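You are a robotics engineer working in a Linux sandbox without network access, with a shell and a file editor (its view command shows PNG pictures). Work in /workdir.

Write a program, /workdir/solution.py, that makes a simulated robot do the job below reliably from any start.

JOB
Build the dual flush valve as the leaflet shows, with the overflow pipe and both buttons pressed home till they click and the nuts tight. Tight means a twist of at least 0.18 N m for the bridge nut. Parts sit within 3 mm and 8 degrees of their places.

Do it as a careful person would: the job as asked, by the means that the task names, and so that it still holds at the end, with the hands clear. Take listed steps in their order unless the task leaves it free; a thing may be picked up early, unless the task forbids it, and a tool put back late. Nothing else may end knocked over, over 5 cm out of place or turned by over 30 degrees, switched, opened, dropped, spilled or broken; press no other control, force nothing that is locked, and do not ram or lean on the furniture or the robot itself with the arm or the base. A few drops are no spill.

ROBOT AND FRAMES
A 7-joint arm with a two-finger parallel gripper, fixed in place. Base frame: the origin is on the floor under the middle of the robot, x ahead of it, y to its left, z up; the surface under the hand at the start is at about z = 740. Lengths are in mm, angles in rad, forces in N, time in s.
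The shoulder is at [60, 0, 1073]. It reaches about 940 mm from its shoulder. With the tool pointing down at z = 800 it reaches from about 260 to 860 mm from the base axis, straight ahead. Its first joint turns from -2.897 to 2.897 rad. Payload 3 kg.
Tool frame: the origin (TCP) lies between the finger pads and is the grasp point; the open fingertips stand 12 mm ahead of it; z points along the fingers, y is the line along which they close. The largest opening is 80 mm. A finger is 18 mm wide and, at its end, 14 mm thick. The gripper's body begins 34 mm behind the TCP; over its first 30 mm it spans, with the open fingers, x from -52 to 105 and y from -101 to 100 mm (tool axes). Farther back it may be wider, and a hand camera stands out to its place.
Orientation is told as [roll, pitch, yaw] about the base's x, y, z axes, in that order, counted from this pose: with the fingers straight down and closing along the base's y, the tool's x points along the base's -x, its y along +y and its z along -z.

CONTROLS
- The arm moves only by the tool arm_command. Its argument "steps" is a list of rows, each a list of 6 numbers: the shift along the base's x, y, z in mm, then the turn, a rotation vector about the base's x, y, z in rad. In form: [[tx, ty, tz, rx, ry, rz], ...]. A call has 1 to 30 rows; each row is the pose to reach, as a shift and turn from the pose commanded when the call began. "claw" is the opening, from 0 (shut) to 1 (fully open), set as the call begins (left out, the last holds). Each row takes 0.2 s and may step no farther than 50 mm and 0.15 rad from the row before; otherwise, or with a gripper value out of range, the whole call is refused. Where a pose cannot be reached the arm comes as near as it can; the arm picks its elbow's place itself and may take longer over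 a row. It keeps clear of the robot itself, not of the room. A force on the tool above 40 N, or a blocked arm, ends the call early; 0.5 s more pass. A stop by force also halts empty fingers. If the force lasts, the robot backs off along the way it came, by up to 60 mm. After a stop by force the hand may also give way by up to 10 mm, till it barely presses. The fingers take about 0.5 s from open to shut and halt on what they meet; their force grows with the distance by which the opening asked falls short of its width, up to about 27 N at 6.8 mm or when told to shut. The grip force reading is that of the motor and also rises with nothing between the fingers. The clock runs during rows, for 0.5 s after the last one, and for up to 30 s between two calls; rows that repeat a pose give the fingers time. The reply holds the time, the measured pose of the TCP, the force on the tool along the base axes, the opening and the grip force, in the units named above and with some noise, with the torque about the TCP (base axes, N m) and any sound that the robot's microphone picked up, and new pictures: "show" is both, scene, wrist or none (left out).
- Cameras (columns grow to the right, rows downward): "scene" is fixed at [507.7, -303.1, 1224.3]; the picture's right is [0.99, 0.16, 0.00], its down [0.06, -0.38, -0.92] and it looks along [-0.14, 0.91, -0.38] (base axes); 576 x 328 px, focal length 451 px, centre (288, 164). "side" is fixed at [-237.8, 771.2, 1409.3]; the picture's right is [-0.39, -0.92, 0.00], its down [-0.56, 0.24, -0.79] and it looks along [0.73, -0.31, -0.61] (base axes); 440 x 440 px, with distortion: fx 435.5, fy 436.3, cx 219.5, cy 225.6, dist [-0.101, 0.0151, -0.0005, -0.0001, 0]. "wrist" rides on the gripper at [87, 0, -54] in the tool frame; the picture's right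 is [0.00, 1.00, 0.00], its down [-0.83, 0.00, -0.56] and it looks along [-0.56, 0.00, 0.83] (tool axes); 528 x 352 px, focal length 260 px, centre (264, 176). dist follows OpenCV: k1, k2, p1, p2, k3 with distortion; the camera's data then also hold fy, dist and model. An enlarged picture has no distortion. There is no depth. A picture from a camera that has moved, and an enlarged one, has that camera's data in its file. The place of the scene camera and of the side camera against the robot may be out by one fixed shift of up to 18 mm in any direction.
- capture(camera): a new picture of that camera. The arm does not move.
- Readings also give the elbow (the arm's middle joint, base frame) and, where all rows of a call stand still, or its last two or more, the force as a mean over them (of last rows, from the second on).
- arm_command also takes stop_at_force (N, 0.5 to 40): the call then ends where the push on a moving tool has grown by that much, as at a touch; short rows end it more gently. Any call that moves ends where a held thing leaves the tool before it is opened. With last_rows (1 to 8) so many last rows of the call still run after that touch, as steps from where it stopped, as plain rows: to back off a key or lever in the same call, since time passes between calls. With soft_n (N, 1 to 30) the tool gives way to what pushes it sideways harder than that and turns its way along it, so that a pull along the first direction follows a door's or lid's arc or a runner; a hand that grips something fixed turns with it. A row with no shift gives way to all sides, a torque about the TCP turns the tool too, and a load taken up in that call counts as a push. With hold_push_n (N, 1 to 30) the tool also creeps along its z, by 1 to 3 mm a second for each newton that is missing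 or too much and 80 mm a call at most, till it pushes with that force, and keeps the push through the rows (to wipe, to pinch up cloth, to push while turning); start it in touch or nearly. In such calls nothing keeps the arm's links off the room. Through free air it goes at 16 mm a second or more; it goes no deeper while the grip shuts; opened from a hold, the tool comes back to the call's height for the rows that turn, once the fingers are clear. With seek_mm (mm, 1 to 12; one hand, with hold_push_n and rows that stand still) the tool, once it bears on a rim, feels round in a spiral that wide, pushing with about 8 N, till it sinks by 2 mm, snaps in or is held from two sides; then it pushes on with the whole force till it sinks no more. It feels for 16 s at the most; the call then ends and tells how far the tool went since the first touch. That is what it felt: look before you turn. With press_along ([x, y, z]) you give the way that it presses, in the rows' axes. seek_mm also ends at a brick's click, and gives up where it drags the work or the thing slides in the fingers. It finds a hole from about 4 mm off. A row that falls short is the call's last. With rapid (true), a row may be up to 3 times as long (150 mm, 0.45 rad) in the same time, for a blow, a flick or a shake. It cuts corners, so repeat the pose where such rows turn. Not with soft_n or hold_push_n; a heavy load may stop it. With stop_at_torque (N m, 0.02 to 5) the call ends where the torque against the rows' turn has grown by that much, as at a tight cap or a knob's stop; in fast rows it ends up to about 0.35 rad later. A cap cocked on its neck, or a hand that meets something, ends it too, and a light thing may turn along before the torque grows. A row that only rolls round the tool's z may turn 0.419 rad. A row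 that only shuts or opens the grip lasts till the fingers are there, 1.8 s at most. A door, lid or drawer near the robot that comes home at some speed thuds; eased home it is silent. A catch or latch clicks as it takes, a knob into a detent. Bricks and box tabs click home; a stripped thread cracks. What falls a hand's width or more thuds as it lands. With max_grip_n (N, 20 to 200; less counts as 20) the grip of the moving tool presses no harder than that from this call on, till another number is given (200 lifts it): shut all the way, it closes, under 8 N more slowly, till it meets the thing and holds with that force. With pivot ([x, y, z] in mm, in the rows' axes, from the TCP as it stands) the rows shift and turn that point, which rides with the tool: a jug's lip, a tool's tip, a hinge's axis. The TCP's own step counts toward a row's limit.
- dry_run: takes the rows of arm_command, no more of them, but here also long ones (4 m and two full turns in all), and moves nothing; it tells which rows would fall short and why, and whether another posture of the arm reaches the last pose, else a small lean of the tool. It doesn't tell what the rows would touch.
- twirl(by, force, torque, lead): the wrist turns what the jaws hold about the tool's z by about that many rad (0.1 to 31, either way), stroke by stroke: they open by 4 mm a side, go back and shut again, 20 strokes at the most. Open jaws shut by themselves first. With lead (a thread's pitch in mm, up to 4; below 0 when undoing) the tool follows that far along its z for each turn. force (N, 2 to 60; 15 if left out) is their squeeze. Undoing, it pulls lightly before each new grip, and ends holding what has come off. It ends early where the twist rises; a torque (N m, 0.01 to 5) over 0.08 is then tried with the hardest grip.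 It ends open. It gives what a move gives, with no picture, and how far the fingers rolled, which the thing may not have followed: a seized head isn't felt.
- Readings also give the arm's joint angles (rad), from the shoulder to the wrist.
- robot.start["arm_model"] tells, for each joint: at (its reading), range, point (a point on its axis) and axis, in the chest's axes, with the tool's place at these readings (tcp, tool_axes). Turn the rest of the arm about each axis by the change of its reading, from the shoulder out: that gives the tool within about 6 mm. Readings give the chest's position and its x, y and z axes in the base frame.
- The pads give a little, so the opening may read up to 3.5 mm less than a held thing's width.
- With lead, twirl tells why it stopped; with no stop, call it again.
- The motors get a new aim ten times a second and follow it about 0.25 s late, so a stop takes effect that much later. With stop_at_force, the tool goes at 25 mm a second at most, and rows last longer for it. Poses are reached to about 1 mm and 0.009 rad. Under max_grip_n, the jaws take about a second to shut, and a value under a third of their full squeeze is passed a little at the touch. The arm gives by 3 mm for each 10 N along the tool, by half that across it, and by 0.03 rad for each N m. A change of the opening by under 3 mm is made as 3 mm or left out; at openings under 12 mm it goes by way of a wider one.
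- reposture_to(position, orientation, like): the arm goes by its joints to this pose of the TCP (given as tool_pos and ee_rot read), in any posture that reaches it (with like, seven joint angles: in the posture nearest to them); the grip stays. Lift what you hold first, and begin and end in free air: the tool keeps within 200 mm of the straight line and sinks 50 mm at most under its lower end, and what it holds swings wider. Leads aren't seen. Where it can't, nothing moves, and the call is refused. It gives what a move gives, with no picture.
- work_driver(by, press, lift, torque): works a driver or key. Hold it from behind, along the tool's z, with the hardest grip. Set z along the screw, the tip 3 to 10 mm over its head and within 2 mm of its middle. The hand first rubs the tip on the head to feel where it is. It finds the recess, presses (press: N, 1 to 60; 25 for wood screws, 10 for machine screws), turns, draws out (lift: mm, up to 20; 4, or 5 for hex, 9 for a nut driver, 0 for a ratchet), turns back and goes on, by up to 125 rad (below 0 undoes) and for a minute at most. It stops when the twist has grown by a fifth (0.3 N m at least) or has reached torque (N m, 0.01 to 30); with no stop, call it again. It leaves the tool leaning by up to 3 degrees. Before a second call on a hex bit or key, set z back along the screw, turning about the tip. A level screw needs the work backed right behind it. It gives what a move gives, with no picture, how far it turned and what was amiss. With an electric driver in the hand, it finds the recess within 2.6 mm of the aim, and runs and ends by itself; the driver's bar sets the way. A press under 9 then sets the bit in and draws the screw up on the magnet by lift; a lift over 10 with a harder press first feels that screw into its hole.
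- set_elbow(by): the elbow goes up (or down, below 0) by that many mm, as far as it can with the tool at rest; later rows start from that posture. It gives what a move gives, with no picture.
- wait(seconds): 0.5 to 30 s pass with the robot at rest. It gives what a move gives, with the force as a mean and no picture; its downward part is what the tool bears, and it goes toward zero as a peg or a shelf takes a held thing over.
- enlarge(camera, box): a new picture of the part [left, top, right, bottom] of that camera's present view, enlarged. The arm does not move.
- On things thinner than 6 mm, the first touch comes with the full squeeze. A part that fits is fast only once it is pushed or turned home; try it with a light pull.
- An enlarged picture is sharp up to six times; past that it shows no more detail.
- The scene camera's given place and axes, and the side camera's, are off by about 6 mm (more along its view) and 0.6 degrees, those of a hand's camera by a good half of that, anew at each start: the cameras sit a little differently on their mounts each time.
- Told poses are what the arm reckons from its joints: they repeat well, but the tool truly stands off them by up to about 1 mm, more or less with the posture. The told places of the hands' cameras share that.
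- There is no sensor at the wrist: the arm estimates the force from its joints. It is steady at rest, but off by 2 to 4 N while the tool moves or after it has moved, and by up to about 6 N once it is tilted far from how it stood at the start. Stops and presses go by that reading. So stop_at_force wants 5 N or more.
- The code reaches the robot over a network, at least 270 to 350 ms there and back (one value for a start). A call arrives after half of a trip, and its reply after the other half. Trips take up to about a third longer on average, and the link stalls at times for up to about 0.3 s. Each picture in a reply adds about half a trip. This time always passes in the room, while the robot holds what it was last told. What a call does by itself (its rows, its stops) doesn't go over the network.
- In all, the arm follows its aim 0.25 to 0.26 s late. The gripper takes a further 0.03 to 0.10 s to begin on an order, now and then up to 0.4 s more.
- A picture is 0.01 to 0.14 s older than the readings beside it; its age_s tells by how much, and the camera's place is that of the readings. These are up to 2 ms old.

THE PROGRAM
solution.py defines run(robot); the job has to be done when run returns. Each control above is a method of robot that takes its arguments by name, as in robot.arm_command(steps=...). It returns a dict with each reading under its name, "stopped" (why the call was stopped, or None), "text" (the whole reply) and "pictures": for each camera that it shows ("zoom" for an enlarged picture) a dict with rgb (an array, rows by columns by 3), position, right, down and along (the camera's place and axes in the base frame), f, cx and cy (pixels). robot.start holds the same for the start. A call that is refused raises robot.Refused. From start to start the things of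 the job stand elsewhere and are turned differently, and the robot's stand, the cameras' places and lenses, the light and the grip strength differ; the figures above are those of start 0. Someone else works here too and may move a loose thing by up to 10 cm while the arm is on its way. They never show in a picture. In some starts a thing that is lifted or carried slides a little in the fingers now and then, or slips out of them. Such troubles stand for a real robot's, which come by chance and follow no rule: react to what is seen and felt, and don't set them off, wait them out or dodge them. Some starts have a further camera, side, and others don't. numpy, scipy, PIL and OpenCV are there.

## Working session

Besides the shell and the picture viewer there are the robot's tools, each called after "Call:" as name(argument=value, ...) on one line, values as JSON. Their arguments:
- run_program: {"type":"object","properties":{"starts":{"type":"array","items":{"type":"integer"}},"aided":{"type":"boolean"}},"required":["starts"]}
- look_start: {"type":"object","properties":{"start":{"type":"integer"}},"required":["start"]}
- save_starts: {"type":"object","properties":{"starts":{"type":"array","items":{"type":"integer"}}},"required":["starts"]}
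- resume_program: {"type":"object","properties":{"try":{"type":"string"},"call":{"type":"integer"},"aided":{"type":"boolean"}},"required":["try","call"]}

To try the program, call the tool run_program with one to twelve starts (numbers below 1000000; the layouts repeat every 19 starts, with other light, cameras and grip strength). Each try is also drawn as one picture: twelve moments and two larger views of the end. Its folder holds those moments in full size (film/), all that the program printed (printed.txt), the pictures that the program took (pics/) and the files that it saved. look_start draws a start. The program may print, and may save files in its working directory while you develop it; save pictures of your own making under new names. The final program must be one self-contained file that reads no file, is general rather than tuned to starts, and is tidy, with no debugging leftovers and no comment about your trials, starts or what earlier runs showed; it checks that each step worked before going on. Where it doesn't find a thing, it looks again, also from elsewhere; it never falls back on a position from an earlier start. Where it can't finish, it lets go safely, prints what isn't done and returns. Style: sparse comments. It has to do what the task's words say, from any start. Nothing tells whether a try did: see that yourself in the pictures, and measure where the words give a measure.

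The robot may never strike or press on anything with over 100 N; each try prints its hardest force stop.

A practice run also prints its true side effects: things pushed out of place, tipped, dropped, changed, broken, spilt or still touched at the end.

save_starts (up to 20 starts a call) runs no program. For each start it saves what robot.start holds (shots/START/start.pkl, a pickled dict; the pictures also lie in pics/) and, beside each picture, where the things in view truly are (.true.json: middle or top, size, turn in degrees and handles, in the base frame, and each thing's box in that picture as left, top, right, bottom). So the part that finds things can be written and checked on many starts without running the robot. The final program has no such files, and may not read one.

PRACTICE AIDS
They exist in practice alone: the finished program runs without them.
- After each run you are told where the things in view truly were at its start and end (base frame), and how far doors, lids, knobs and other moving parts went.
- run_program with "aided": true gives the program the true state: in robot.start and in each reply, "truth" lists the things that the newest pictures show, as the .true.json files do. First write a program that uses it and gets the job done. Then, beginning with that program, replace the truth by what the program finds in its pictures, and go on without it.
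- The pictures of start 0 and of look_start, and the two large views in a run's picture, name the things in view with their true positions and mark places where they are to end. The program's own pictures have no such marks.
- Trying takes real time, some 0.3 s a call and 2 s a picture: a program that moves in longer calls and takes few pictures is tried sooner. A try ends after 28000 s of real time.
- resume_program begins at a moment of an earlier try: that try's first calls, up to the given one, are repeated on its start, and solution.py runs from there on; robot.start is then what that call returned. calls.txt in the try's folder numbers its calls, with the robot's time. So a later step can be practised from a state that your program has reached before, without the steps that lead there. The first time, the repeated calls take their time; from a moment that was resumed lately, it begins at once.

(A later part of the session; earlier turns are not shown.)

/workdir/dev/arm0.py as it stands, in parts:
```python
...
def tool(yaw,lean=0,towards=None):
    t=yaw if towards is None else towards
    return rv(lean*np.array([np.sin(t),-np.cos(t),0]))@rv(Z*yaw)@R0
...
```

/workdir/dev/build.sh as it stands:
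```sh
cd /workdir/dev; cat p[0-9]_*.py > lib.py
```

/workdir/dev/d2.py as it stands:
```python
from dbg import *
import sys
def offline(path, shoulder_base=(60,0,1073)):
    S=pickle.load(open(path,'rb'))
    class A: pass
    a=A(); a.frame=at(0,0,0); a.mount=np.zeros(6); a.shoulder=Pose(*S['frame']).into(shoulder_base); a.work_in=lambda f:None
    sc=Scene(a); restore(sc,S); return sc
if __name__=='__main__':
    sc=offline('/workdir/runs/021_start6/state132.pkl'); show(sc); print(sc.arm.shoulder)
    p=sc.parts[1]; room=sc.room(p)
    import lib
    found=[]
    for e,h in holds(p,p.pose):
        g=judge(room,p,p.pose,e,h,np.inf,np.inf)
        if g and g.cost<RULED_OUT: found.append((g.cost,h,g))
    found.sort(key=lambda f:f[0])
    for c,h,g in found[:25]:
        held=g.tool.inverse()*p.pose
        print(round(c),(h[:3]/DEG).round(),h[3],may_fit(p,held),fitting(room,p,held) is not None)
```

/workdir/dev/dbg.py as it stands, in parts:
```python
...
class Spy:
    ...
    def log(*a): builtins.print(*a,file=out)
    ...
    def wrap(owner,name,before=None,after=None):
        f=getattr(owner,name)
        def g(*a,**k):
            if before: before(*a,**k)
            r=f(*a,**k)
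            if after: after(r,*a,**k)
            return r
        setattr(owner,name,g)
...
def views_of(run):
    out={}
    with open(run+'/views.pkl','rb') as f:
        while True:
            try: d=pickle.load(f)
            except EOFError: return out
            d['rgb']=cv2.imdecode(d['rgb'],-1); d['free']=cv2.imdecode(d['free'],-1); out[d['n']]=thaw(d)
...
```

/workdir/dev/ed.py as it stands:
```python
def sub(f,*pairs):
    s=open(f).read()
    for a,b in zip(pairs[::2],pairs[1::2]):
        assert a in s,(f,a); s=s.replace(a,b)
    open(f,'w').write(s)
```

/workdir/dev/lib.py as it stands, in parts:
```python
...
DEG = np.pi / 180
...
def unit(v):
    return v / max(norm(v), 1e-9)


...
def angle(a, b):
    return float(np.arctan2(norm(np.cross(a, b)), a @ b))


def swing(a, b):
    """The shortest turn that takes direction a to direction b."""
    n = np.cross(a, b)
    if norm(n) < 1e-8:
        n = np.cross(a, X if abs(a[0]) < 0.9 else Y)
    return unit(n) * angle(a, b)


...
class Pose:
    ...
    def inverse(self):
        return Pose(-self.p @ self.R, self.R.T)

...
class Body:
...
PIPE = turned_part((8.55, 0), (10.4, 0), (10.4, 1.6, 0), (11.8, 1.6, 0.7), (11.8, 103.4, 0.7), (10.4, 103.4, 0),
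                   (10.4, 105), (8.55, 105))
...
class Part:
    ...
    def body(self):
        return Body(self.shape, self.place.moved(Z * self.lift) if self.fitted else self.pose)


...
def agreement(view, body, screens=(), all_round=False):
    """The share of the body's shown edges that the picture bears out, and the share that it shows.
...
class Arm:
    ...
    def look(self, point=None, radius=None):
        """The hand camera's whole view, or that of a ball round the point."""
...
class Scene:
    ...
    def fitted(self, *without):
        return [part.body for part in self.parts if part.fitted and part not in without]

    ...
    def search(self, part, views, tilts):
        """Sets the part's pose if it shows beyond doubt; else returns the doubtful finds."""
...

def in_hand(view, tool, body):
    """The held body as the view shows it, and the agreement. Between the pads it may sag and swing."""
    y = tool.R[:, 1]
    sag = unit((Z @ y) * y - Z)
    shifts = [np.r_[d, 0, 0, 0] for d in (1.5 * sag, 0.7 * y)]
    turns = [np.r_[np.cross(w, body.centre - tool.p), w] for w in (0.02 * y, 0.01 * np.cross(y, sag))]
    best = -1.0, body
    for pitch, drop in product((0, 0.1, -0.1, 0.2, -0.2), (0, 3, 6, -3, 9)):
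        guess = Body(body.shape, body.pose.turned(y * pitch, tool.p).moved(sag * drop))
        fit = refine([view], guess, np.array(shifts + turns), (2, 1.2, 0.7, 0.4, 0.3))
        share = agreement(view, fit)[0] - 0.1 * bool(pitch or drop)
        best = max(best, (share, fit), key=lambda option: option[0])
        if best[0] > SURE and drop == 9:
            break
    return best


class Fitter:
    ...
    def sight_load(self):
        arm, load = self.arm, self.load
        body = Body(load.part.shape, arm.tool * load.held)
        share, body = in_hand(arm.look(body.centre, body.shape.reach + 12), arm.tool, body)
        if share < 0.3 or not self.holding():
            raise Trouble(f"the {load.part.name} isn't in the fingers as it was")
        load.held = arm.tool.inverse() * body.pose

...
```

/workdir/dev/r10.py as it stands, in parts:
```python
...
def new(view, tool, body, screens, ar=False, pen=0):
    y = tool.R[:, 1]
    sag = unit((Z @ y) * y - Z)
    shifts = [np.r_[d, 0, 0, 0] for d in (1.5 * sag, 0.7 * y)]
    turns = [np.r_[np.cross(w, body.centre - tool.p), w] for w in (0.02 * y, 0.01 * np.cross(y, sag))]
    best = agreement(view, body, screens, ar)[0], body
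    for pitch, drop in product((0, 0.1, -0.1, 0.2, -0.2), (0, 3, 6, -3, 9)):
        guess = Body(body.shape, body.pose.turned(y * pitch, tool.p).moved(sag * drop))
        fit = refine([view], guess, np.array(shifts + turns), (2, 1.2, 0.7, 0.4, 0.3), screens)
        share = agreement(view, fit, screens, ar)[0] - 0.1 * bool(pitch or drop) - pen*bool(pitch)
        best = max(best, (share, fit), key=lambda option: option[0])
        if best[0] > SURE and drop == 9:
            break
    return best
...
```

```bash
cd /workdir/dev; cat p6_job.py; cat dbg.py | sed -n 55,110p
```

```text
# ---------------------------------------------------------------- the job

TABLE_HEIGHT = 740.0
# Round the stand, for calibration: yaw and lean in degrees, distance.
ORBIT = (-60, 0, 300), (-15, 15, 330), (30, -10, 260), (75, 0, 340), (120, 15, 280), (165, 20, 270)
# Over the board, for the survey: the camera's place, yaw and lean in degrees.
STATIONS = ([(vec(x, -220, 330), 90, -10) for x in (-220, 0, 220)]
            + [(vec(x, 100, 390), 260, 20) for x in (200, 0, -200)])
SEARCH_ORDER = "green", "blue", "gold", "black", "grey", "white", "chrome"


class Trouble(Exception):
    pass


class Scene:
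    """Where things are, and the looking that finds it out."""

    def __init__(self, arm):
        self.arm, self.parts = arm, kit()
        VALVE.pose = ORIGIN
        self.fixed = [VALVE, Body(Shape(BLOCK), ORIGIN)]
        self.fixed_points, self.surveys = np.vstack([FIXTURE, KEEP_OUT]), 0
        self.parts[0].pose = SEAL_REST

    def bodies(self, *without):
        return self.fixed + [part.body for part in self.parts if (part.fitted or part.pose) and part not in without]

    def fitted(self, *without):
        return [part.body for part in self.parts if part.fitted and part not in without]

    def room(self, *without, seated=()):
        parts = [body.points for body in self.bodies(*without, *seated)[len(self.fixed):]]
        parts += [part.place.out(part.shape.points) for part in seated]
        return Room(self.arm.shoulder, self.fixed_points, VALVE.pose.out(STAND_SKIN), *parts)

    def travel(self, goal, carried=None, held=None):
        """Goes to the goal, and sees to it that the arm stands there with its elbow on top."""
        arm, out = self.arm, bearing(goal.p - self.arm.shoulder)
        self.follow(goal, carried, held)
        if arm.twisted:
            self.follow(Pose(level(arm.shoulder) + 540 * heading(out) + 330 * Z, hand_attitude(out)), carried, held)
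            arm.straighten()
            self.follow(goal, carried, held)

    def follow(self, goal, carried, held):
        """Follows a free way to the goal, feeling along wherever something is near or may have been moved to."""
        arm, room = self.arm, self.room(carried)
        load = Body(carried.shape, held) if carried else None
        way = room.route(arm.aim, goal, arm.width, load)
        if way is None:
            raise Trouble("there is no free way")

        def tight(pose):
            return pose.p[2] < ABOVE_PARTS or room.gap(pose, arm.width, load) < 10 or room.arm_gap(pose) < 10

        for corner in way:
            if norm(corner.p - arm.aim.p) + 100 * norm(corner.R - arm.aim.R) < 0.5:
                continue
            for slow, (*_, end) in groupby(course(arm.aim, corner, arm.shoulder, 5, 0.03), tight):
                back = 6 * unit(arm.aim.p - end.p)
                why = arm.creep(end) if slow else arm.move(end)
                if why:
                    arm.creep(arm.aim.moved(back))
                    if "robot's body" in why:
                        arm.straighten(120)
                    raise Trouble(f"the arm stopped on its way ({why.split(';')[0]})")

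    def find_jig(self):
        """Sets the arm to work in the stand's frame; returns the views that were taken of the stand."""
        arm = self.arm
        ahead = bearing(arm.tool.p - arm.shoulder)
        for swivel, yaw in product(vec(0, -35, 35) * DEG, vec(0, -50, 50, -100, 100) * DEG):
            spot = level(arm.shoulder) + 460 * heading(ahead + swivel) + (TABLE_HEIGHT + 390) * Z
            arm.move(Pose(spot, hand_attitude(ahead + swivel + yaw)))
            score, jig = find_stand(arm.look(), TABLE_HEIGHT - TABLE_TOP)
            if score > 0.35:
                arm.mount[:] = 0
                views = self.orbit(jig.out(85 * Z))
                jig, score = calibrate(views, jig, arm.mount) if len(views) > 2 else (None, 0)
                if score > LIKELY:
                    arm.work_in(jig, views)
                    return views
        raise Trouble("the valve stand is nowhere to be seen")

    def orbit(self, point):
        arm, views = self.arm, []
        out = bearing(point - arm.shoulder)
        for yaw, lean, distance in ORBIT:
            for more in range(0, 31, 10):
                R = hand_attitude(out + yaw * DEG, (lean + more) * DEG, out)
                pose = facing(point, R, distance)
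                pose = facing(point, R, distance + 1.3 * max(0, point[2] + 125 - pose.p[2]))
                if strain(pose, arm.shoulder) < EASY:
                    arm.move(pose)
                    views.append(arm.look(point, 80))
                    break
        return views

    def overview(self):
        arm, views = self.arm, []
        aside = (0, 1, -1)[self.surveys % 3]
        self.surveys += 1
        for spot, yaw, lean in STATIONS:
            spot, yaw = spot + 60 * aside * X, yaw + 15 * aside
            out = bearing(spot - arm.shoulder)
            R = hand_attitude(min(yaw * DEG, out + 185 * DEG), lean * DEG, out)
            poses = [Pose(spot - R @ LENS + shift * heading(out), R) for shift in sorted(range(-150, 151, 15), key=abs)]
            self.travel(next((pose for pose in poses if strain(pose, arm.shoulder) < EASY), poses[0]))
            arm.straighten()
            views.append(arm.panorama())
            views[-1].white = board_tone(views[-1])
        arm.white = np.median([view.white for view in views], 0) * [1, 1, np.nan]
        return views

    def explore(self):
        """The first look round. The overview shows the stand off centre, which pins down the camera's roll."""
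        orbit = self.find_jig()
        views = self.overview()
        stand = refine(orbit + views, Body(STAND, ORIGIN), JIG_PLAY, (3, 2, 1.2, 1, 0.7, 0.7), mount=self.arm.mount)
        self.arm.work_in(stand.pose, views)
        leaflet = find_leaflet(views)
        self.fixed.append(Body(LEAFLET, leaflet))
        self.fixed_points = np.vstack([FIXTURE, KEEP_OUT[~bare_table(views, KEEP_OUT)], leaflet.out(LEAFLET_SKIN)])
        self.find_parts(views)

    def survey(self):
        views = self.overview()
        self.track_stand(views, self.fitted(), True)
        self.find_parts(views)

    def find_parts(self, views):
        """Finds every loose part that isn't where it was."""
        loose = [part for part in self.parts if not part.fitted]
        for part in loose:
            if part.pose is not None and settle(views, part, part.body, self.screens(part, views))[0] < LIKELY:
                self.look_again(part)
        loose.sort(key=lambda part: (SEARCH_ORDER.index(part.colour), -part.shape.reach))
        doubtful = []
        for tilts, part in product([(0,), (35, 90)], loose):
            if part.pose is None:
                doubtful += self.search(part, views, tilts)
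        for _, part, body in sorted(doubtful, key=lambda find: -find[0]):
            if part.pose is None and not overlaps(body, self.bodies()):
                part.pose = body.pose

    def screens(self, part, views):
        return near(self.bodies(part), part.body.centre, views, part.shape.reach)

    def search(self, part, views, tilts):
        """Sets the part's pose if it shows beyond doubt; else returns the doubtful finds."""
        known, doubtful = self.bodies(), []
        for _, seed in candidates(views, part, tilts, known):
            score, body = identify(views, part, seed, known)
            if score < 0.2:
                continue
            if score < 0.65 or body.pose.axis[2] < 0.9999 or not on_level(body):
                score, body = identify(self.close_ups(body, part), part, body, known)
            merit = score / enough_for(part)
            if merit > 1.4 and not overlaps(body, known):
                part.pose = body.pose
                return []
            if merit > 1:
                doubtful.append((merit, part, body))
        return doubtful

    def vantages(self, body, part, count):
        """Poses from which the body shows well, from different sides."""
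        shoulder, room, centre = self.arm.shoulder, self.room(), body.centre
        out = bearing(centre - shoulder)
        options = []
        for yaw in np.arange(-105, 176, 35) * DEG:
            poses = [facing(centre, hand_attitude(out + yaw, lean * DEG, out), distance)
                     for distance in (240, 300, 380) for lean in (0, 12, -12, 24)]
            costs = [strain(pose, shoulder) + 0.8 * k for k, pose in enumerate(poses)]
            for k in np.argsort(costs):
                pose = poses[k]
                if costs[k] < EASY and room.gap(pose, 80, most=25) >= 25 and room.arm_gap(pose) > 10:
                    eye = pose.out(LENS)
                    P = body.edges(eye)[0][::3]
                    hidden = np.any([b.hides(P, eye) for b in self.bodies(part)], 0).mean()
                    options.append((costs[k] + 60 * hidden, yaw, pose))
                    break
        chosen = []
        while options and len(chosen) < count:
            _, yaw, pose = min(options, key=lambda option: option[0])
            chosen.append(pose)
            options = [option for option in options if abs(option[1] - yaw) > 50 * DEG]
        return chosen

    def close_ups(self, body, part, count=2):
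        views = []
        for pose in self.vantages(body, part, count):
            self.travel(pose)
            views.append(self.arm.look(body.centre, body.shape.reach + 22))
        return views or [self.arm.look()]

    def look_again(self, part):
        for count in 2, 4:
            views = self.close_ups(part.body, part, count)
            score, body = settle(views, part, part.body, self.screens(part, views))
            if score < 0.7 or body.pose.axis[2] < 0.9999:
                score, body = max((score, body), identify(views, part, part.body, self.bodies(part)),
                                  key=lambda fit: fit[0])
            if not 0.7 < score / enough_for(part) < 1.2:
                break
        part.pose = body.pose if score > 0.95 * enough_for(part) else None

    def locate(self, part):
        """Brings the part's pose up to date, looking everywhere if it has gone."""
        for last in False, False, True:
            if part.pose is not None:
                self.look_again(part)
            if part.pose is not None or last:
                return
            self.survey()

    def grasp_for(self, part):
        """The best grasp of the part where it is, or None. Either end of the pipe or seal may be its top."""
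        poses = [part.pose] + [end_for_end(part.body).pose] * (part.shape in (PIPE, SEAL))
        options = [(plan(self.room(part), part, pose), pose) for pose in poses if pose.axis[2] > -0.5 or len(poses) < 2]
        grasp, part.pose = min(options, key=lambda option: option[0].cost if option[0] else np.inf)
        return grasp

    def track_stand(self, views, screens, wide):
        """Brings the stand's pose up to date; wide lets it have moved far."""
        stand, shifts = Body(STAND, VALVE.pose), grid(16, 2)
        views = [view for view in views if agreement(view, stand, screens)[1] > 0.08]
        if not views:
            return
        best = 0.0, stand
        for yaw in np.arange(-15, 16, 3) * DEG if wide else ():
            guess = Body(STAND, VALVE.pose.turned(Z * yaw, VALVE.pose.p))
            scores = sum(edge_scores(view, guess, shifts, 2, screens) for view in views)
            if scores.max() > best[0]:
                best = scores.max(), Body(STAND, guess.pose.moved(shifts[scores.argmax()]))
        fits = [refine(views, guess, play((1, 1, 0.05), yaw=0.01), (3, 2, 1.2, 0.7), screens)
                for guess in (stand, best[1])[:1 + wide]]
        shares = [np.mean([agreement(view, fit, screens)[0] for view in views]) for fit in fits]
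        if max(shares) < 0.3:
            raise Trouble("the stand doesn't show where it was")
        pose = fits[np.argmax(shares)].pose
        VALVE.pose = Pose(level(pose.p), pose.R)

    def find_on_stand(self, part):
        """The part as it is seen on its guide, or None."""
        arm, whole, close = self.arm, [], []
        for pose in self.vantages(part.body, part, 4):
            self.travel(pose)
            whole.append(arm.look(VALVE.centre, 105))
            close.append(arm.look(part.body.centre, part.shape.reach + 22))
            if len(whole) > 1:
                self.track_stand(whole, self.fitted(), True)
                score, body = on_guide(whole + close, part, self.screens(part, close))
                if score > (SURE if len(whole) < 4 else LIKELY):
                    return body
        perched = Body(part.shape, part.place.moved(Z * (part.tip - 3 - part.seat.p[2])))
        close = self.close_ups(perched, part, 3)
        score, body = caught(close, part, perched, near(self.bodies(part), perched.centre, close, 2 * part.shape.reach))
        return body if score > LIKELY else None


def on_guide(views, part, screens):
    """The part's likeliest pose along its guide, with the belief in it."""
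    top, shifts = part.tip - part.seat.p[2], np.outer(np.arange(-1, 2, 0.5), Z)
    *rungs, perched = (Body(part.shape, part.place.moved(Z * lift)) for lift in (*np.arange(0, top + 2, 3), top - 2))
    guesses = [part.body] + leading([best_shift(views, part, body, shifts, 1) for body in rungs], 3)
    fits = [refine(views, body, play((0.4, 0.4, 1.5), 0.01, 0.003), screens=screens) for body in guesses]
    fits.append(refine(views, perched, play((2, 2, 3), 0.2, 0.003), (4, 3, 2, 1.2, 0.7), screens))
    return max(((belief(views, part, fit, screens), fit) for fit in fits), key=lambda option: option[0])


def caught(views, part, perched, screens):
    """The part's likeliest pose if it has caught askew on the mouth of its guide, with the belief in it."""
    mouth = level(perched.pose.p) + Z * part.tip
    shifts = np.vstack([grid(8, 2) + Z * z for z in range(-9, 10, 3)])
    leans = [w for w in grid(0.9, min(0.15, 5 / part.shape.reach)) if 0.01 < norm(w) < 0.9]
    guesses = [best_shift(views, part, Body(part.shape, perched.pose.turned(w, mouth)), shifts, 2) for w in leans]
    fits = [settle(views, part, body, screens) for body in leading(guesses, 20)]
    return max((settle(views, part, body, screens) for body in leading(fits, 3)), key=lambda fit: fit[0])


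def bare_table(views, P):
    """Under which of the points some view shows the table and nothing on it."""
    bare = np.zeros(len(P), bool)
    patches = level(P)[:, None] + TABLE_TOP * Z + grid(24, 12)
    for view in views:
        hits = gather(view.cache["paper"], 1, view.pixel(patches.reshape(-1, 3)), np.zeros((1, 2)))
        bare |= hits.reshape(len(P), -1).mean(1) > 0.9
    return bare
    out=open('log.txt','w',buffering=1); t0=time.time(); L=dict(views=[],states={},marks=[])
    def log(*a): builtins.print(*a,file=out)
    globals()['print']=log
    def both(*a): builtins.print(*a); log(*a)
    lib.print=both
    def wrap(owner,name,before=None,after=None):
        f=getattr(owner,name)
        def g(*a,**k):
            if before: before(*a,**k)
            r=f(*a,**k)
            if after: after(r,*a,**k)
            return r
        setattr(owner,name,g)
    def head(tag):
        def h(f,*a,**k):
            log('== %s %s #%d t%.0f real%.0f'%(tag,getattr(a[0],'name','') if a else '',robot.n,robot.t,time.time()-t0))
            sc=getattr(f,'scene',f)
            if len(sc.fixed)>2 and tag in('bring','secure','survey'): pickle.dump(state(sc),open('state%d.pkl'%robot.n,'wb'))
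        return h
    for n in 'bring secure press tighten make_room set_down move_aside nudge'.split(): wrap(Fitter,n,head(n))
    wrap(Scene,'survey',head('survey')); wrap(Scene,'find_parts',None,lambda r,sc,v:log('  missing',[p.name for p in sc.parts if not p.fitted and p.pose is None],'tilted',[(p.name,round(angle(p.pose.axis,Z)/DEG)) for p in sc.parts if not p.fitted and p.pose and p.pose.axis[2]<.999]))
    wrap(Scene,'explore',None,lambda r,sc:log('jig2',sc.arm.frame.p,bearing(sc.arm.frame.R[:,0])/DEG,sc.arm.mount*[1,1,1,1e3,1e3,1e3]))
    wrap(Scene,'find_jig',None,lambda r,sc:log('jig',sc.arm.frame.p,sc.arm.mount))
    wrap(Scene,'look_again',None,lambda r,sc,p:log('  again',p.name,p.pose and (p.body.centre.round(1),round(angle(p.pose.axis,Z)/DEG))))
    wrap(Fitter,'take',lambda f,p,g:log('  take lean%.0f pitch%.0f cost%.0f w%.0f'%(angle(g.tool.axis,-Z)/DEG,angle(g.tool.axis,-p.pose.axis)/DEG,g.cost,g.width),g.direct))
    wrap(lib,'in_hand',None,lambda r,v,t,b:log('  held %.2f'%r[0],(r[1].pose.p-b.pose.p)@t.R,(r[1].pose.axis-b.pose.axis)@t.R))
    wrap(Scene,'track_stand',None,lambda r,sc,v,s,w:log('  stand',np.round([agreement(x,Body(STAND,VALVE.pose),s)[0] for x in v],2),VALVE.pose.p[:2],'%.3f'%bearing(VALVE.pose.R[:,0])))
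    wrap(lib,'on_guide',None,lambda r,v,p,s:log('  guide %.2f'%r[0],r[1].pose.p-p.place.p,'tilt %.0f'%(angle(r[1].pose.axis,Z)/DEG)))
    wrap(Arm,'push',None,lambda r,a,g,f,**k:log('  push',f,r,a.tool.p-g.p,a.force))
    wrap(lib,'best_stroke',None,lambda r,room,b,d:log('  stroke',d,round(r[0]),r[1] and (r[1][0].p,r[1][-1].p,r[1][0].axis)))
    def wander(r,sc,g,c,h):
        a=sc.arm; q=posture(a.tool,a.shoulder)[0]; q[0]+=bearing(a.frame.R[:,0]); j=np.array(a.reply['joint angles'])
        if abs(q-j).max()>.35: log('  wander #%d'%robot.n,j-q,'q2 %.2f'%j[1],a.tool.p.round(),'carry' if c else '')
    wrap(Scene,'follow',None,wander)
    wrap(Arm,'straighten',lambda a,*k:setattr(a,'n0',robot.n),lambda r,a,*k:robot.n>a.n0 and log('  straightened #%d'%robot.n,k,a.reply['joint angles'],a.tool.p.round()))
    wrap(Arm,'seek',None,lambda r,a,f:log('  seek',a.tool.p))
    wrap(Arm,'twirl',None,lambda r,a,by,tq:log('  twirl',by,tq,r,a.tool.p,a.reply.get('fingers rolled'),a.reply.get('strokes'),'' if r else a.reply['stopped']))
    wrap(lib,'identify',None,lambda r,v,p,seed,*a:r[0]>.3 and log('    id',p.name,[x.n for x in v] if len(v)<5 else 'pan','%.2f'%r[0],r[1].centre.round(),round(angle(r[1].pose.axis,Z)/DEG)))
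    def kept(v,a,pic):
        v.n=robot.n
        d={k:x for k,x in v.__dict__.items() if k not in('cache','rgb','free')}; d.update(n=robot.n,tool=(a.tool.p,a.tool.R),width=a.width,rgb=cv2.imencode('.png',v.rgb)[1],free=cv2.imencode('.png',v.free)[1]); pickle.dump(d,vf); vf.flush()
    vf=open('views.pkl','wb'); wrap(Arm,'view',None,kept)
def views_of(run):
    out={}
    with open(run+'/views.pkl','rb') as f:
        while True:
            try: d=pickle.load(f)
            except EOFError: return out
            d['rgb']=cv2.imdecode(d['rgb'],-1); d['free']=cv2.imdecode(d['free'],-1); out[d['n']]=thaw(d)
def marked(view,body,screens=(),k=3):
    """Crop with the edge points coloured by support."""
    P,uv,n,w=view.outline(body); limit=max(1.0,.4*view.scale(body.centre)); off,st=view.match(uv,n,int(limit+1.5)); good=np.minimum(2.5*st,1)*(abs(off)<limit)
    g=view.rgb[...,::-1].astype(float); im=cv2.resize((g*140/g.mean()).clip(0,255).astype(np.uint8),None,fx=k,fy=k,interpolation=cv2.INTER_CUBIC)
    for (u,v),q,ww in zip((uv+.5)*k-.5,good,w): cv2.circle(im,(int(round(u)),int(round(v))),1,(0,int(255*q),int(255*(1-q))),-1)
    lo=((uv.min(0)-15)*k).clip(0).astype(int); hi=((uv.max(0)+15)*k).astype(int); return im[lo[1]:hi[1],lo[0]:hi[0]]
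def side(ims,name='/workdir/v1.png'):
```

```bash
cd /workdir/dev; cat ed.py; python - <<'EOF'
from ed import sub
sub('p7_work.py',
'''def in_hand(view, tool, body):
    """The held body as the view shows it, and the agreement. Between the pads it may sag and swing."""
    y = tool.R[:, 1]
    sag = unit((Z @ y) * y - Z)
''','''def in_hand(view, tool, body, screens):
    """The held body as the view shows it, and the agreement. Between the pads it may sag and swing."""
    y = tool.R[:, 1]
    sag = unit((Z @ y) * y - Z)
    hangs_straight = angle(body.centre - tool.p, sag) < 5 * DEG
''',
'''    best = -1.0, body
    for pitch, drop''','''    best = agreement(view, body, screens)[0], body
    for pitch, drop''',
'''(2, 1.2, 0.7, 0.4, 0.3))
        share = agreement(view, fit)[0] - 0.1 * bool(pitch or drop)
''','''(2, 1.2, 0.7, 0.4, 0.3), screens)
        share = agreement(view, fit, screens)[0] - 0.1 * bool(pitch or drop) - 0.1 * bool(pitch and hangs_straight)
''',
'''        share, body = in_hand(arm.look(body.centre, body.shape.reach + 12), arm.tool, body)
''','''        share, body = in_hand(arm.look(body.centre, body.shape.reach + 12), arm.tool, body, self.scene.fitted())
''')
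sub('dbg.py',"wrap(lib,'in_hand',None,lambda r,v,t,b:","wrap(lib,'in_hand',None,lambda r,v,t,b,s:")
EOF
sh build.sh; grep -n "def hides" -A22 lib.py; awk 'length>120' lib.py
```

```text
def sub(f,*pairs):
    s=open(f).read()
    for a,b in zip(pairs[::2],pairs[1::2]):
        assert a in s,(f,a); s=s.replace(a,b)
    open(f,'w').write(s)
219:    def hides(self, P, eye):
220-        """Which of the points this shape hides from the eye, all in its own frame."""
221-        d = eye - P
222-        d /= np.linalg.norm(d, axis=1)[:, None]
223-        start = (((self.middle - P) * d).sum(1) - self.reach).clip(0)
224-        steps = RAY_STEPS[RAY_STEPS < 2 * self.reach]
225-        Q = P[:, None] + (start[:, None] + steps)[..., None] * d[:, None]
226-        return np.any([p.inside(Q).any(1) for p in self.pieces], 0)
227-
228-    def seen_edges(self, eye):
229-        E = np.vstack([p.edges(eye, self.gap) for p in self.pieces])
230-        return E[~self.hides(E[:, :3], eye)]
231-
232-    def edges(self, eye):
233-        """Points, tangents and weights of the edges that show from the eye."""
234-        d = eye - self.middle
235-        rise, spin = np.arctan2(d[2], np.hypot(d[0], d[1])), np.arctan2(d[1], d[0])
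236-        step = 0.04 if self.round else 0.2 if isinstance(self.pieces[0], Box) else 0.06
237-        key = round(rise / step), 0 if self.round else round(spin / step), round(np.log(norm(d)) / 0.2)
238-        if key not in self.known_edges:
239-            way = np.cos(key[0] * step) * heading(key[1] * step) + np.sin(key[0] * step) * Z
240-            self.known_edges[key] = self.seen_edges(self.middle + np.exp(key[2] * 0.2) * way)
241-        E, T = self.known_edges[key], turn(-Z * spin * self.round)
--
261:    def hides(self, P, eye):
262-        return self.shape.hides(self.pose.into(P), self.pose.into(eye))
263-
264-    def edges(self, eye):
265-        P, T, weight = self.shape.edges(self.pose.into(eye))
266-        return self.pose.out(P), T @ self.pose.R.T, weight
267-
268-
269-def centred(shape, centre, R):
270-    return Body(shape, Pose(centre - R @ shape.middle, R))
271-
272-
273-def end_for_end(body):
274-    return centred(body.shape, body.centre, body.pose.R @ turn(np.pi * X))
275-
276-
277-# The jig's frame: origin on the board under the stem, x along the bridge, y to the pipe's socket.
278-POST_X, POST_SHOULDER, POST_TOP = 56.0, 134.3, 165.0
279-STEM_TOP, SEAT_TOP, BASE_TOP = 100.0, 29.5, 14.6
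280-SOCKET_Y, SOCKET_TOP = 52.0, 33.6
281-TABLE_TOP = -9.0
282-POST = [(0, BASE_TOP), (11, BASE_TOP), (11, 21.5), (7, 21.5, 0.5), (7, POST_SHOULDER),
283-        (3.9, POST_SHOULDER, 0.3), (3.9, 164, 0), (3, POST_TOP), (0, POST_TOP)]
```

```bash
cd /workdir/dev; cat > r11.py <<'EOF'
from d2 import *
import glob,re
for run in sorted(glob.glob('/workdir/runs/033_*')+glob.glob('/workdir/runs/04[02]_*'))[int(sys.argv[1])::2]:
    T=open(run+'/log.txt').read(); m=re.search(r'== bring overflow pipe #(\d+)(.*?)== ',T,re.S)
    if not m or 'lean0 pitch0' not in m[2] or m[2].count('held 0')<2: continue
    n0=int(m[1]); V=views_of(run); sc=offline(run+'/state%d.pkl'%n0)
    vs=[V[n] for n in sorted(V) if n>n0 and 19<V[n].width<25][:2]
    tool=Pose(*vs[0].tool); prior=held=tool.inverse()*Pose(tool.p-88*Z,np.eye(3)); row=''
    for v in vs:
        tool=Pose(*v.tool); s,b=in_hand(v,tool,Body(PIPE,tool*held),sc.fitted()); held=tool.inverse()*b.pose
        row+=' %.2f [%5.1f %4.1f %4.1f]'%(s,*(held.p-prior.p))
    print(run[-12:],row,flush=True)
EOF
cat par.sh; time sh par.sh r11.py; sed -n 1,213p p4_arm.py
```

```text
export OMP_NUM_THREADS=1 OPENBLAS_NUM_THREADS=1
(timeout 540 python3 $1 0 2 4 6 8 10 12 14 16 18 > /tmp/a.txt 2>&1 & timeout 540 python3 $1 1 3 5 7 9 11 13 15 17 > /tmp/b.txt 2>&1; wait); sort -n -s /tmp/a.txt /tmp/b.txt
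033_start200  0.71 [ -0.5 -0.3 -0.7] 0.65 [ -0.5 -0.3 -0.7]
033_start202  0.60 [  0.8 -0.4  0.0] 0.58 [  0.5 -0.7  0.4]
033_start204  0.46 [  1.3  0.5 -2.9] 0.61 [  1.8  0.8 -3.1]
033_start206  0.70 [  0.0  0.5 -0.6] 0.60 [  0.8  0.7 -0.1]
033_start208  0.40 [  0.8  0.5  6.9] 0.53 [  0.7  0.6  7.6]
033_start201  0.61 [  0.0  0.0  0.0] 0.70 [  0.5 -0.2 -0.7]
033_start203  0.60 [ -0.9 -0.5  0.2] 0.66 [  0.1 -0.3 -0.1]
033_start205  0.67 [  0.3  0.1 -0.3] 0.73 [ -0.1 -0.1 -0.4]
033_start207  0.64 [  0.6  0.1  0.5] 0.62 [  1.3  0.5  1.0]
040_start229  0.51 [ -0.1 -0.7 -0.2] 0.65 [ -0.7  0.1 -1.0]
040_start501  0.72 [ -0.2  0.6 -0.1] 0.78 [  0.3  0.8 -0.1]
040_start505  0.71 [ -1.0  0.5 -0.2] 0.72 [  0.0 -0.0 -0.8]
040_start210  0.69 [ -0.7 -0.7 -0.1] 0.64 [  0.1 -0.2  0.2]
040_start500  0.41 [ -0.4  0.1  0.3] 0.49 [ -0.7  0.7  0.8]
040_start502  0.69 [ -0.3 -0.4 -0.2] 0.77 [  0.1  0.0 -0.6]
040_start504  0.62 [  0.2 -1.2  0.3] 0.55 [  0.5  0.1  0.3]
042_start503  0.53 [  0.2 -0.6  0.4] 0.54 [  1.9  0.2  1.0]
042_start507  0.63 [  0.5 -0.3 -0.0] 0.69 [  0.5 -0.3 -0.0]
042_start509  0.52 [  0.5  0.4 -0.0] 0.67 [  0.9 -0.2  0.4]
042_start511  0.76 [ -0.1 -0.4  0.2] 0.63 [ -0.6  0.4 -0.1]
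042_start500  0.44 [ -0.1 -0.0  0.4] 0.57 [  0.1  0.7  0.4]
042_start506  0.55 [  0.0  0.0  0.0] 0.75 [  1.4  1.2 -0.1]
042_start508  0.65 [ -0.0 -0.1 -0.1] 0.77 [  0.8  0.1 -0.4]
042_start510  0.67 [ -0.4 -0.2  0.1] 0.70 [ -1.6 -0.5  0.1]
042_start512  0.67 [  0.4 -0.7 -0.4] 0.58 [  0.2  0.3 -0.7]


# ---------------------------------------------------------------- the arm

DOWNWARD = np.diag([-1.0, 1, -1])
LENS = vec(87, 0, -54)
LENS_AXES = np.array([[0, 1, 0], [-0.8274, 0, -0.5617], [-0.5617, 0, 0.8274]])
UPPER_ARM, FOREARM, WRIST_OFFSET, HAND_LENGTH = 326.6, 392.8, 88.0, 207.0
SHOULDER_KINK, ELBOW_KINK = 0.2554, 0.2116
EASY, RULED_OUT = 55.0, 1000.0
YIELD, MOST_PUSH = 0.28, 36.0


def bearing(v):
    return float(np.arctan2(v[1], v[0]))


def hand_attitude(yaw, lean=0.0, towards=0.0):
    """Fingers down and turned by yaw, then leant so that they point a little towards that bearing."""
    return turn(lean * heading(towards - np.pi / 2)) @ turn(Z * yaw) @ DOWNWARD


def posture(tool, shoulder):
    """The joint angles with the elbow straight up, the wrist's distance and place, and the forearm's direction."""
    z = tool.axis
    d = tool.p - HAND_LENGTH * z - shoulder
    forearm = unit(unit(level(d)) - 0.6 * Z)
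    for _ in range(8):
        across = unit(forearm - (forearm @ z) * z)
        wrist = d - WRIST_OFFSET * across
        out, stretch = unit(level(wrist)), norm(wrist)
        span, rise = min(max(stretch, 150), UPPER_ARM + FOREARM - 0.5), np.arcsin(wrist[2] / stretch)
        slope = rise - np.arccos((FOREARM ** 2 + span ** 2 - UPPER_ARM ** 2) / (2 * FOREARM * span)) - ELBOW_KINK
        last, forearm = forearm, np.cos(slope) * out + np.sin(slope) * Z
        if last @ forearm > 0.99999:
            break
    upper = rise + np.arccos((UPPER_ARM ** 2 + span ** 2 - FOREARM ** 2) / (2 * UPPER_ARM * span))
    side, bend = np.cross(Z, out), np.cross(forearm, z)
    q2 = np.pi / 2 - upper - SHOULDER_KINK
    q7 = np.arctan2(across @ tool.R[:, 1], -across @ tool.R[:, 0])
    q = vec(bearing(out), q2, 0, np.pi / 2 - slope - q2, np.arctan2(np.cross(side, bend) @ forearm, side @ bend),
            angle(forearm, z), q7 - 2 * np.pi * (q7 > 2.36))
    return q, stretch, shoulder + wrist, forearm


def barrier(excess):
    """A cost that rules a thing out once the excess is above 0, yet shows the way back."""
    return RULED_OUT + 30 * excess if excess > 0 else 0.0


def strain(tool, shoulder):
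    """How awkward the pose is for the arm."""
    q, stretch, _, _ = posture(tool, shoulder)
    lens_radius = norm(level(tool.out(LENS) - shoulder))
    wrist = min(max(0.15 - q[5], abs(q[4]) - 1.2), max(0.35 - q[5], abs(q[4]) - 1.9))
    excess = max((stretch - 712) / 3, (310 - lens_radius) / 5, 20 * max(q[3] - 2.85, wrist, abs(q[6] + 0.8) - 2.7))
    return (2 * abs(q[6] + 0.5) + 5 * abs(q[4]) + 30 * max(0, 0.4 - q[5]) + 0.1 * max(0, 380 - lens_radius)
            + 0.3 * max(0, stretch - 680) + 10 * max(0, stretch - 705) + barrier(excess))


def course(a, b, shoulder, stride=45.0, twist=0.13):
    """Poses from a to b, round the shoulder and within the range of the last joint."""
    def coordinates(pose):
        tilt, d = swing(-Z, pose.axis), pose.p - shoulder
        yaw = bearing((turn(-tilt) @ pose.R @ DOWNWARD)[:, 0])
        return np.r_[norm(level(d)), bearing(d), d[2], tilt, (yaw - bearing(d) + 2.36) % (2 * np.pi)]

    start, change = coordinates(a), coordinates(b) - coordinates(a)
    length = norm(change[:3] * [1, start[0] + max(0, change[0]), 1])
    n = int(np.ceil(max(length / stride, (norm(change[3:6]) + abs(change[6] + change[1])) / twist, 1)))
    poses = []
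    for c in start + change * np.arange(1, n + 1)[:, None] / n:
        R = turn(c[3:6]) @ turn(Z * (c[6] + c[1] - 2.36)) @ DOWNWARD
        poses.append(Pose(shoulder + c[0] * heading(c[1]) + c[2] * Z, R))
    return poses


class Arm:
    """The robot in a frame of our choice. aim is the pose last commanded, tool the pose measured."""

    def __init__(self, robot):
        self.robot, self.frame, self.mount = robot, at(0, 0, 0), np.zeros(6)
        self.shoulder = vec(*robot.start["chest position"]) + robot.start["arm_model"]["point"][0]
        self.white = np.full(3, np.nan)
        self.clicks, self.shut = 0, False
        self.note(robot.start)

    def work_in(self, frame, views=()):
        for view in views:
            view.work_in(frame, self.mount)
        back = frame.inverse()
        self.frame = self.frame * frame
        self.shoulder, self.aim, self.tool = back.out(self.shoulder), back * self.aim, back * self.tool

    def note(self, reply, aim=None):
        self.reply, self.width = reply, reply["width"]
        R = Rotation.from_euler("xyz", reply["ee_rot"]).as_matrix() @ DOWNWARD
        self.tool = self.frame.inverse() * Pose(vec(*reply["tool_pos"]), R)
        self.force = vec(*reply["contact_force"]) @ self.frame.R
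        self.clicks += any(sound in str(reply.get("heard")) for sound in ("snap", "click"))
        self.aim = self.tool
        if aim is not None and not reply.get("stopped"):
            shift, twist = self.tool.p - aim.p, turn_of(self.tool.R @ aim.R.T)
            if norm(self.force) > 5:
                self.aim = aim
            elif norm(shift) < 2 and norm(twist) < 0.02:
                self.aim = aim.turned(0.4 * twist, aim.p).moved(0.4 * shift)
        return reply

    def rows(self, poses):
        return [list(self.frame.R @ (pose.p - self.aim.p)) + list(self.frame.R @ turn_of(pose.R @ self.aim.R.T))
                for pose in poses]

    def move(self, goal, stride=45.0, twist=0.13, **options):
        """Returns why the move was stopped, or None."""
        poses = course(self.aim, goal, self.shoulder, stride, twist)
        for k in range(0, len(poses), 30):
            leg = poses[k:k + 30]
            if self.note(self.robot.arm_command(steps=self.rows(leg), **options), leg[-1])["stopped"]:
                break
        return self.reply["stopped"]

    def creep(self, goal, force=12, stride=4.0):
        """A slow move that ends at a touch."""
        return self.move(goal, stride, 0.04, stop_at_force=force)

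    def reach(self, goal):
        """A slow move that is put right if it ends off the mark."""
        for _ in range(3):
            if self.creep(goal) or norm(level(self.tool.p - goal.p)) < 0.4:
                break

    def push(self, goal, force, stride=3.0, till_click=False):
        """Goes down to the goal step by step, giving way sideways where it meets resistance.
        Returns whether it got there (or heard the click) with no more than that force."""
        line, rest, clicks = goal.p.copy(), self.force[2], self.clicks
        inward = unit(level(self.shoulder - goal.p))
        for _ in range(60):
            lag = max(0.0, self.tool.p[2] - self.aim.p[2])
            if lag > 1.5:
                line[:2] = self.tool.p[:2]
            safe = max(0.6, YIELD * (MOST_PUSH - self.force[2] + rest))
            line[2] = self.aim.p[2] - min(stride, safe, self.tool.p[2] - goal.p[2] + 0.3)
            # Under an upward force the arm also yields outward.
            self.move(Pose(line + 0.25 * max(0.0, lag - 1) * inward, goal.R))
            if self.tool.p[2] < goal.p[2] + 0.6 or till_click and self.clicks > clicks:
                return True
            if self.reply["stopped"] or self.force[2] - rest > force:
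                break
        return False

    def seek(self, force):
        """Feels round for the way in, and follows it down."""
        self.note(self.robot.arm_command(steps=[[0] * 6] * 3, hold_push_n=force, seek_mm=3,
                                         press_along=list(self.frame.R @ -Z)))

    def unload(self):
        if norm(self.tool.p - self.aim.p) > 1.5:
            self.move(self.tool)

    def grip(self, width):
        self.shut = width == 0
        self.note(self.robot.arm_command(steps=[[0] * 6] * 2, claw=min(width / 80, 1)), self.aim)

    @property
    def twisted(self):
        """Whether the upper arm has rolled so far that the shoulder may flip over."""
        return abs(self.reply["joint angles"][2]) > 1

    def pause(self):
        self.note(self.robot.wait(seconds=1), self.aim)

    def twirl(self, by, torque):
        """Returns whether the twist rose to that torque."""
        self.shut = False
        reply = self.note(self.robot.twirl(by=by, force=15, torque=torque, lead=float(np.copysign(2, by))))
        return "rose to the torque" in str(reply["stopped"])

    def straighten(self, rise=0):
        """Brings the elbow back on top if it has wandered, and the tool up by that much; wants free air."""
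        q = posture(self.tool.moved(rise * Z), self.shoulder)[0]
        q[0] += bearing(self.frame.R[:, 0])
        if rise or np.abs(q - self.reply["joint angles"]).max() > 0.5:
            with suppress(self.robot.Refused):
                self.note(self.robot.reposture_to(position=list(rise * Z + self.reply["tool_pos"]),
                                                  orientation=list(self.reply["ee_rot"]), like=list(q)))

    def view(self, picture):
        view = View(picture, self.frame, self.mount, [self.tool.out(box.corners) for box in fingers(self.width)])
        view.white = self.white
        return view

    def enlarged(self, box):
        return self.robot.enlarge(camera="wrist", box=[int(edge) for edge in box])["pictures"]["zoom"]

    def look(self, point=None, radius=None):
        """The hand camera's whole view, or that of a ball round the point."""
        if point is None:
            return self.view(self.enlarged((0, 0, 528, 352)))
        q = turn(self.mount[3:]).T @ (LENS_AXES @ (self.tool.into(point) - LENS) - self.mount[:3])
        half = vec(3, 2) * np.clip(round(130 * radius / q[2]), 15, 88)
        middle = np.clip(np.round(260 * q[:2] / q[2]) + [264, 176], half, [528, 352] - half)
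        view = self.view(self.enlarged(np.r_[middle - half, middle + half]))
        view.white = self.white * [1, 1, np.nan]
        return view

    def panorama(self):
        return self.view(stitched(self.enlarged((0, 0, 528, 352)), [self.enlarged(box) for box in TILES]))


def facing(point, R, distance):
    """The tool's pose with the point in the middle of the hand camera's view."""
    return Pose(point - R @ (LENS + distance * LENS_AXES[2]), R)
real	0m21.650s
user	0m32.494s
sys	0m1.707s
```

```bash
cd /workdir/dev; cp lib.py ../solution.py; cp lib.py ../solution_backup_v10.py; cd /tmp && python3 -c "
import importlib.util,time
t=time.time()
s=importlib.util.spec_from_file_location('solution','/workdir/solution.py'); m=importlib.util.module_from_spec(s); s.loader.exec_module(m); print('ok',time.time()-t)"; cd /workdir; grep -n "open(\|pickle\|truth\|import \|print(" solution.py; grep -n "#" solution.py; python3 -m pyflakes solution.py 2>&1 | head; df -h /workdir | tail -1
```

```text
ok 0.5382709503173828
2:from contextlib import suppress
3:from dataclasses import dataclass
4:from functools import cache
5:from itertools import groupby, product, takewhile
7:import cv2
8:import numpy as np
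9:from scipy.spatial.transform import Rotation
1890:            print(f"Setback: {trouble}.")
2137:        print(f"Stopped: {trouble}.")
2141:    print(f"Not in place: {', '.join(undone)}." if undone else "The valve is built.")
93:# ---------------------------------------------------------------- shapes
277:# The jig's frame: origin on the board under the stem, x along the bridge, y to the pipe's socket.
292:# The stand is loose: this is where it was last seen.
417:# ---------------------------------------------------------------- vision
685:# ---------------------------------------------------------------- finding the parts
687:# Log red/green, blue/green and brightness against the board's: the middle and the spread.
815:        # A fit may be right but for being end for end, or stuck at a slightly wrong lean.
896:# ---------------------------------------------------------------- the arm
1037:            # Under an upward force the arm also yields outward.
1109:# ---------------------------------------------------------------- planning
1117:# Room left for whatever stands beside the board.
1168:        # The forearm holds the wrist from one side.
1243:# A hold is told by: spin about the part's axis, pitch against it, skew, height on the part,
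1244:# shift across and between the pads, and the spare opening. A pitch of None takes the part by its ends.
1347:            # The stem stays clear of the palm. Collars drop the rest of the way; the tube drives the seal home.
1430:            # A lying tube is propped up by its flange.
1443:# A stroke of the shut fingertips pushes a part from the side or drags it by its top.
1444:# It is told by its bearing and length, its offset from the part's middle, and the hand's attitude.
1516:# ---------------------------------------------------------------- the job
1519:# Round the stand, for calibration: yaw and lean in degrees, distance.
1521:# Over the board, for the survey: the camera's place, yaw and lean in degrees.
1903:            # The stand is the one place left to look.
2044:        # A short part has led the hand to where it goes in; a tall one has rather leant over.
2118:            # It has seized above the bridge: undo it and start it again.
2124:            # A weak grip may slip short of the full torque.
python3.13: No module named pyflakes
/dev/vda        252G   17G   65G  21% /
```

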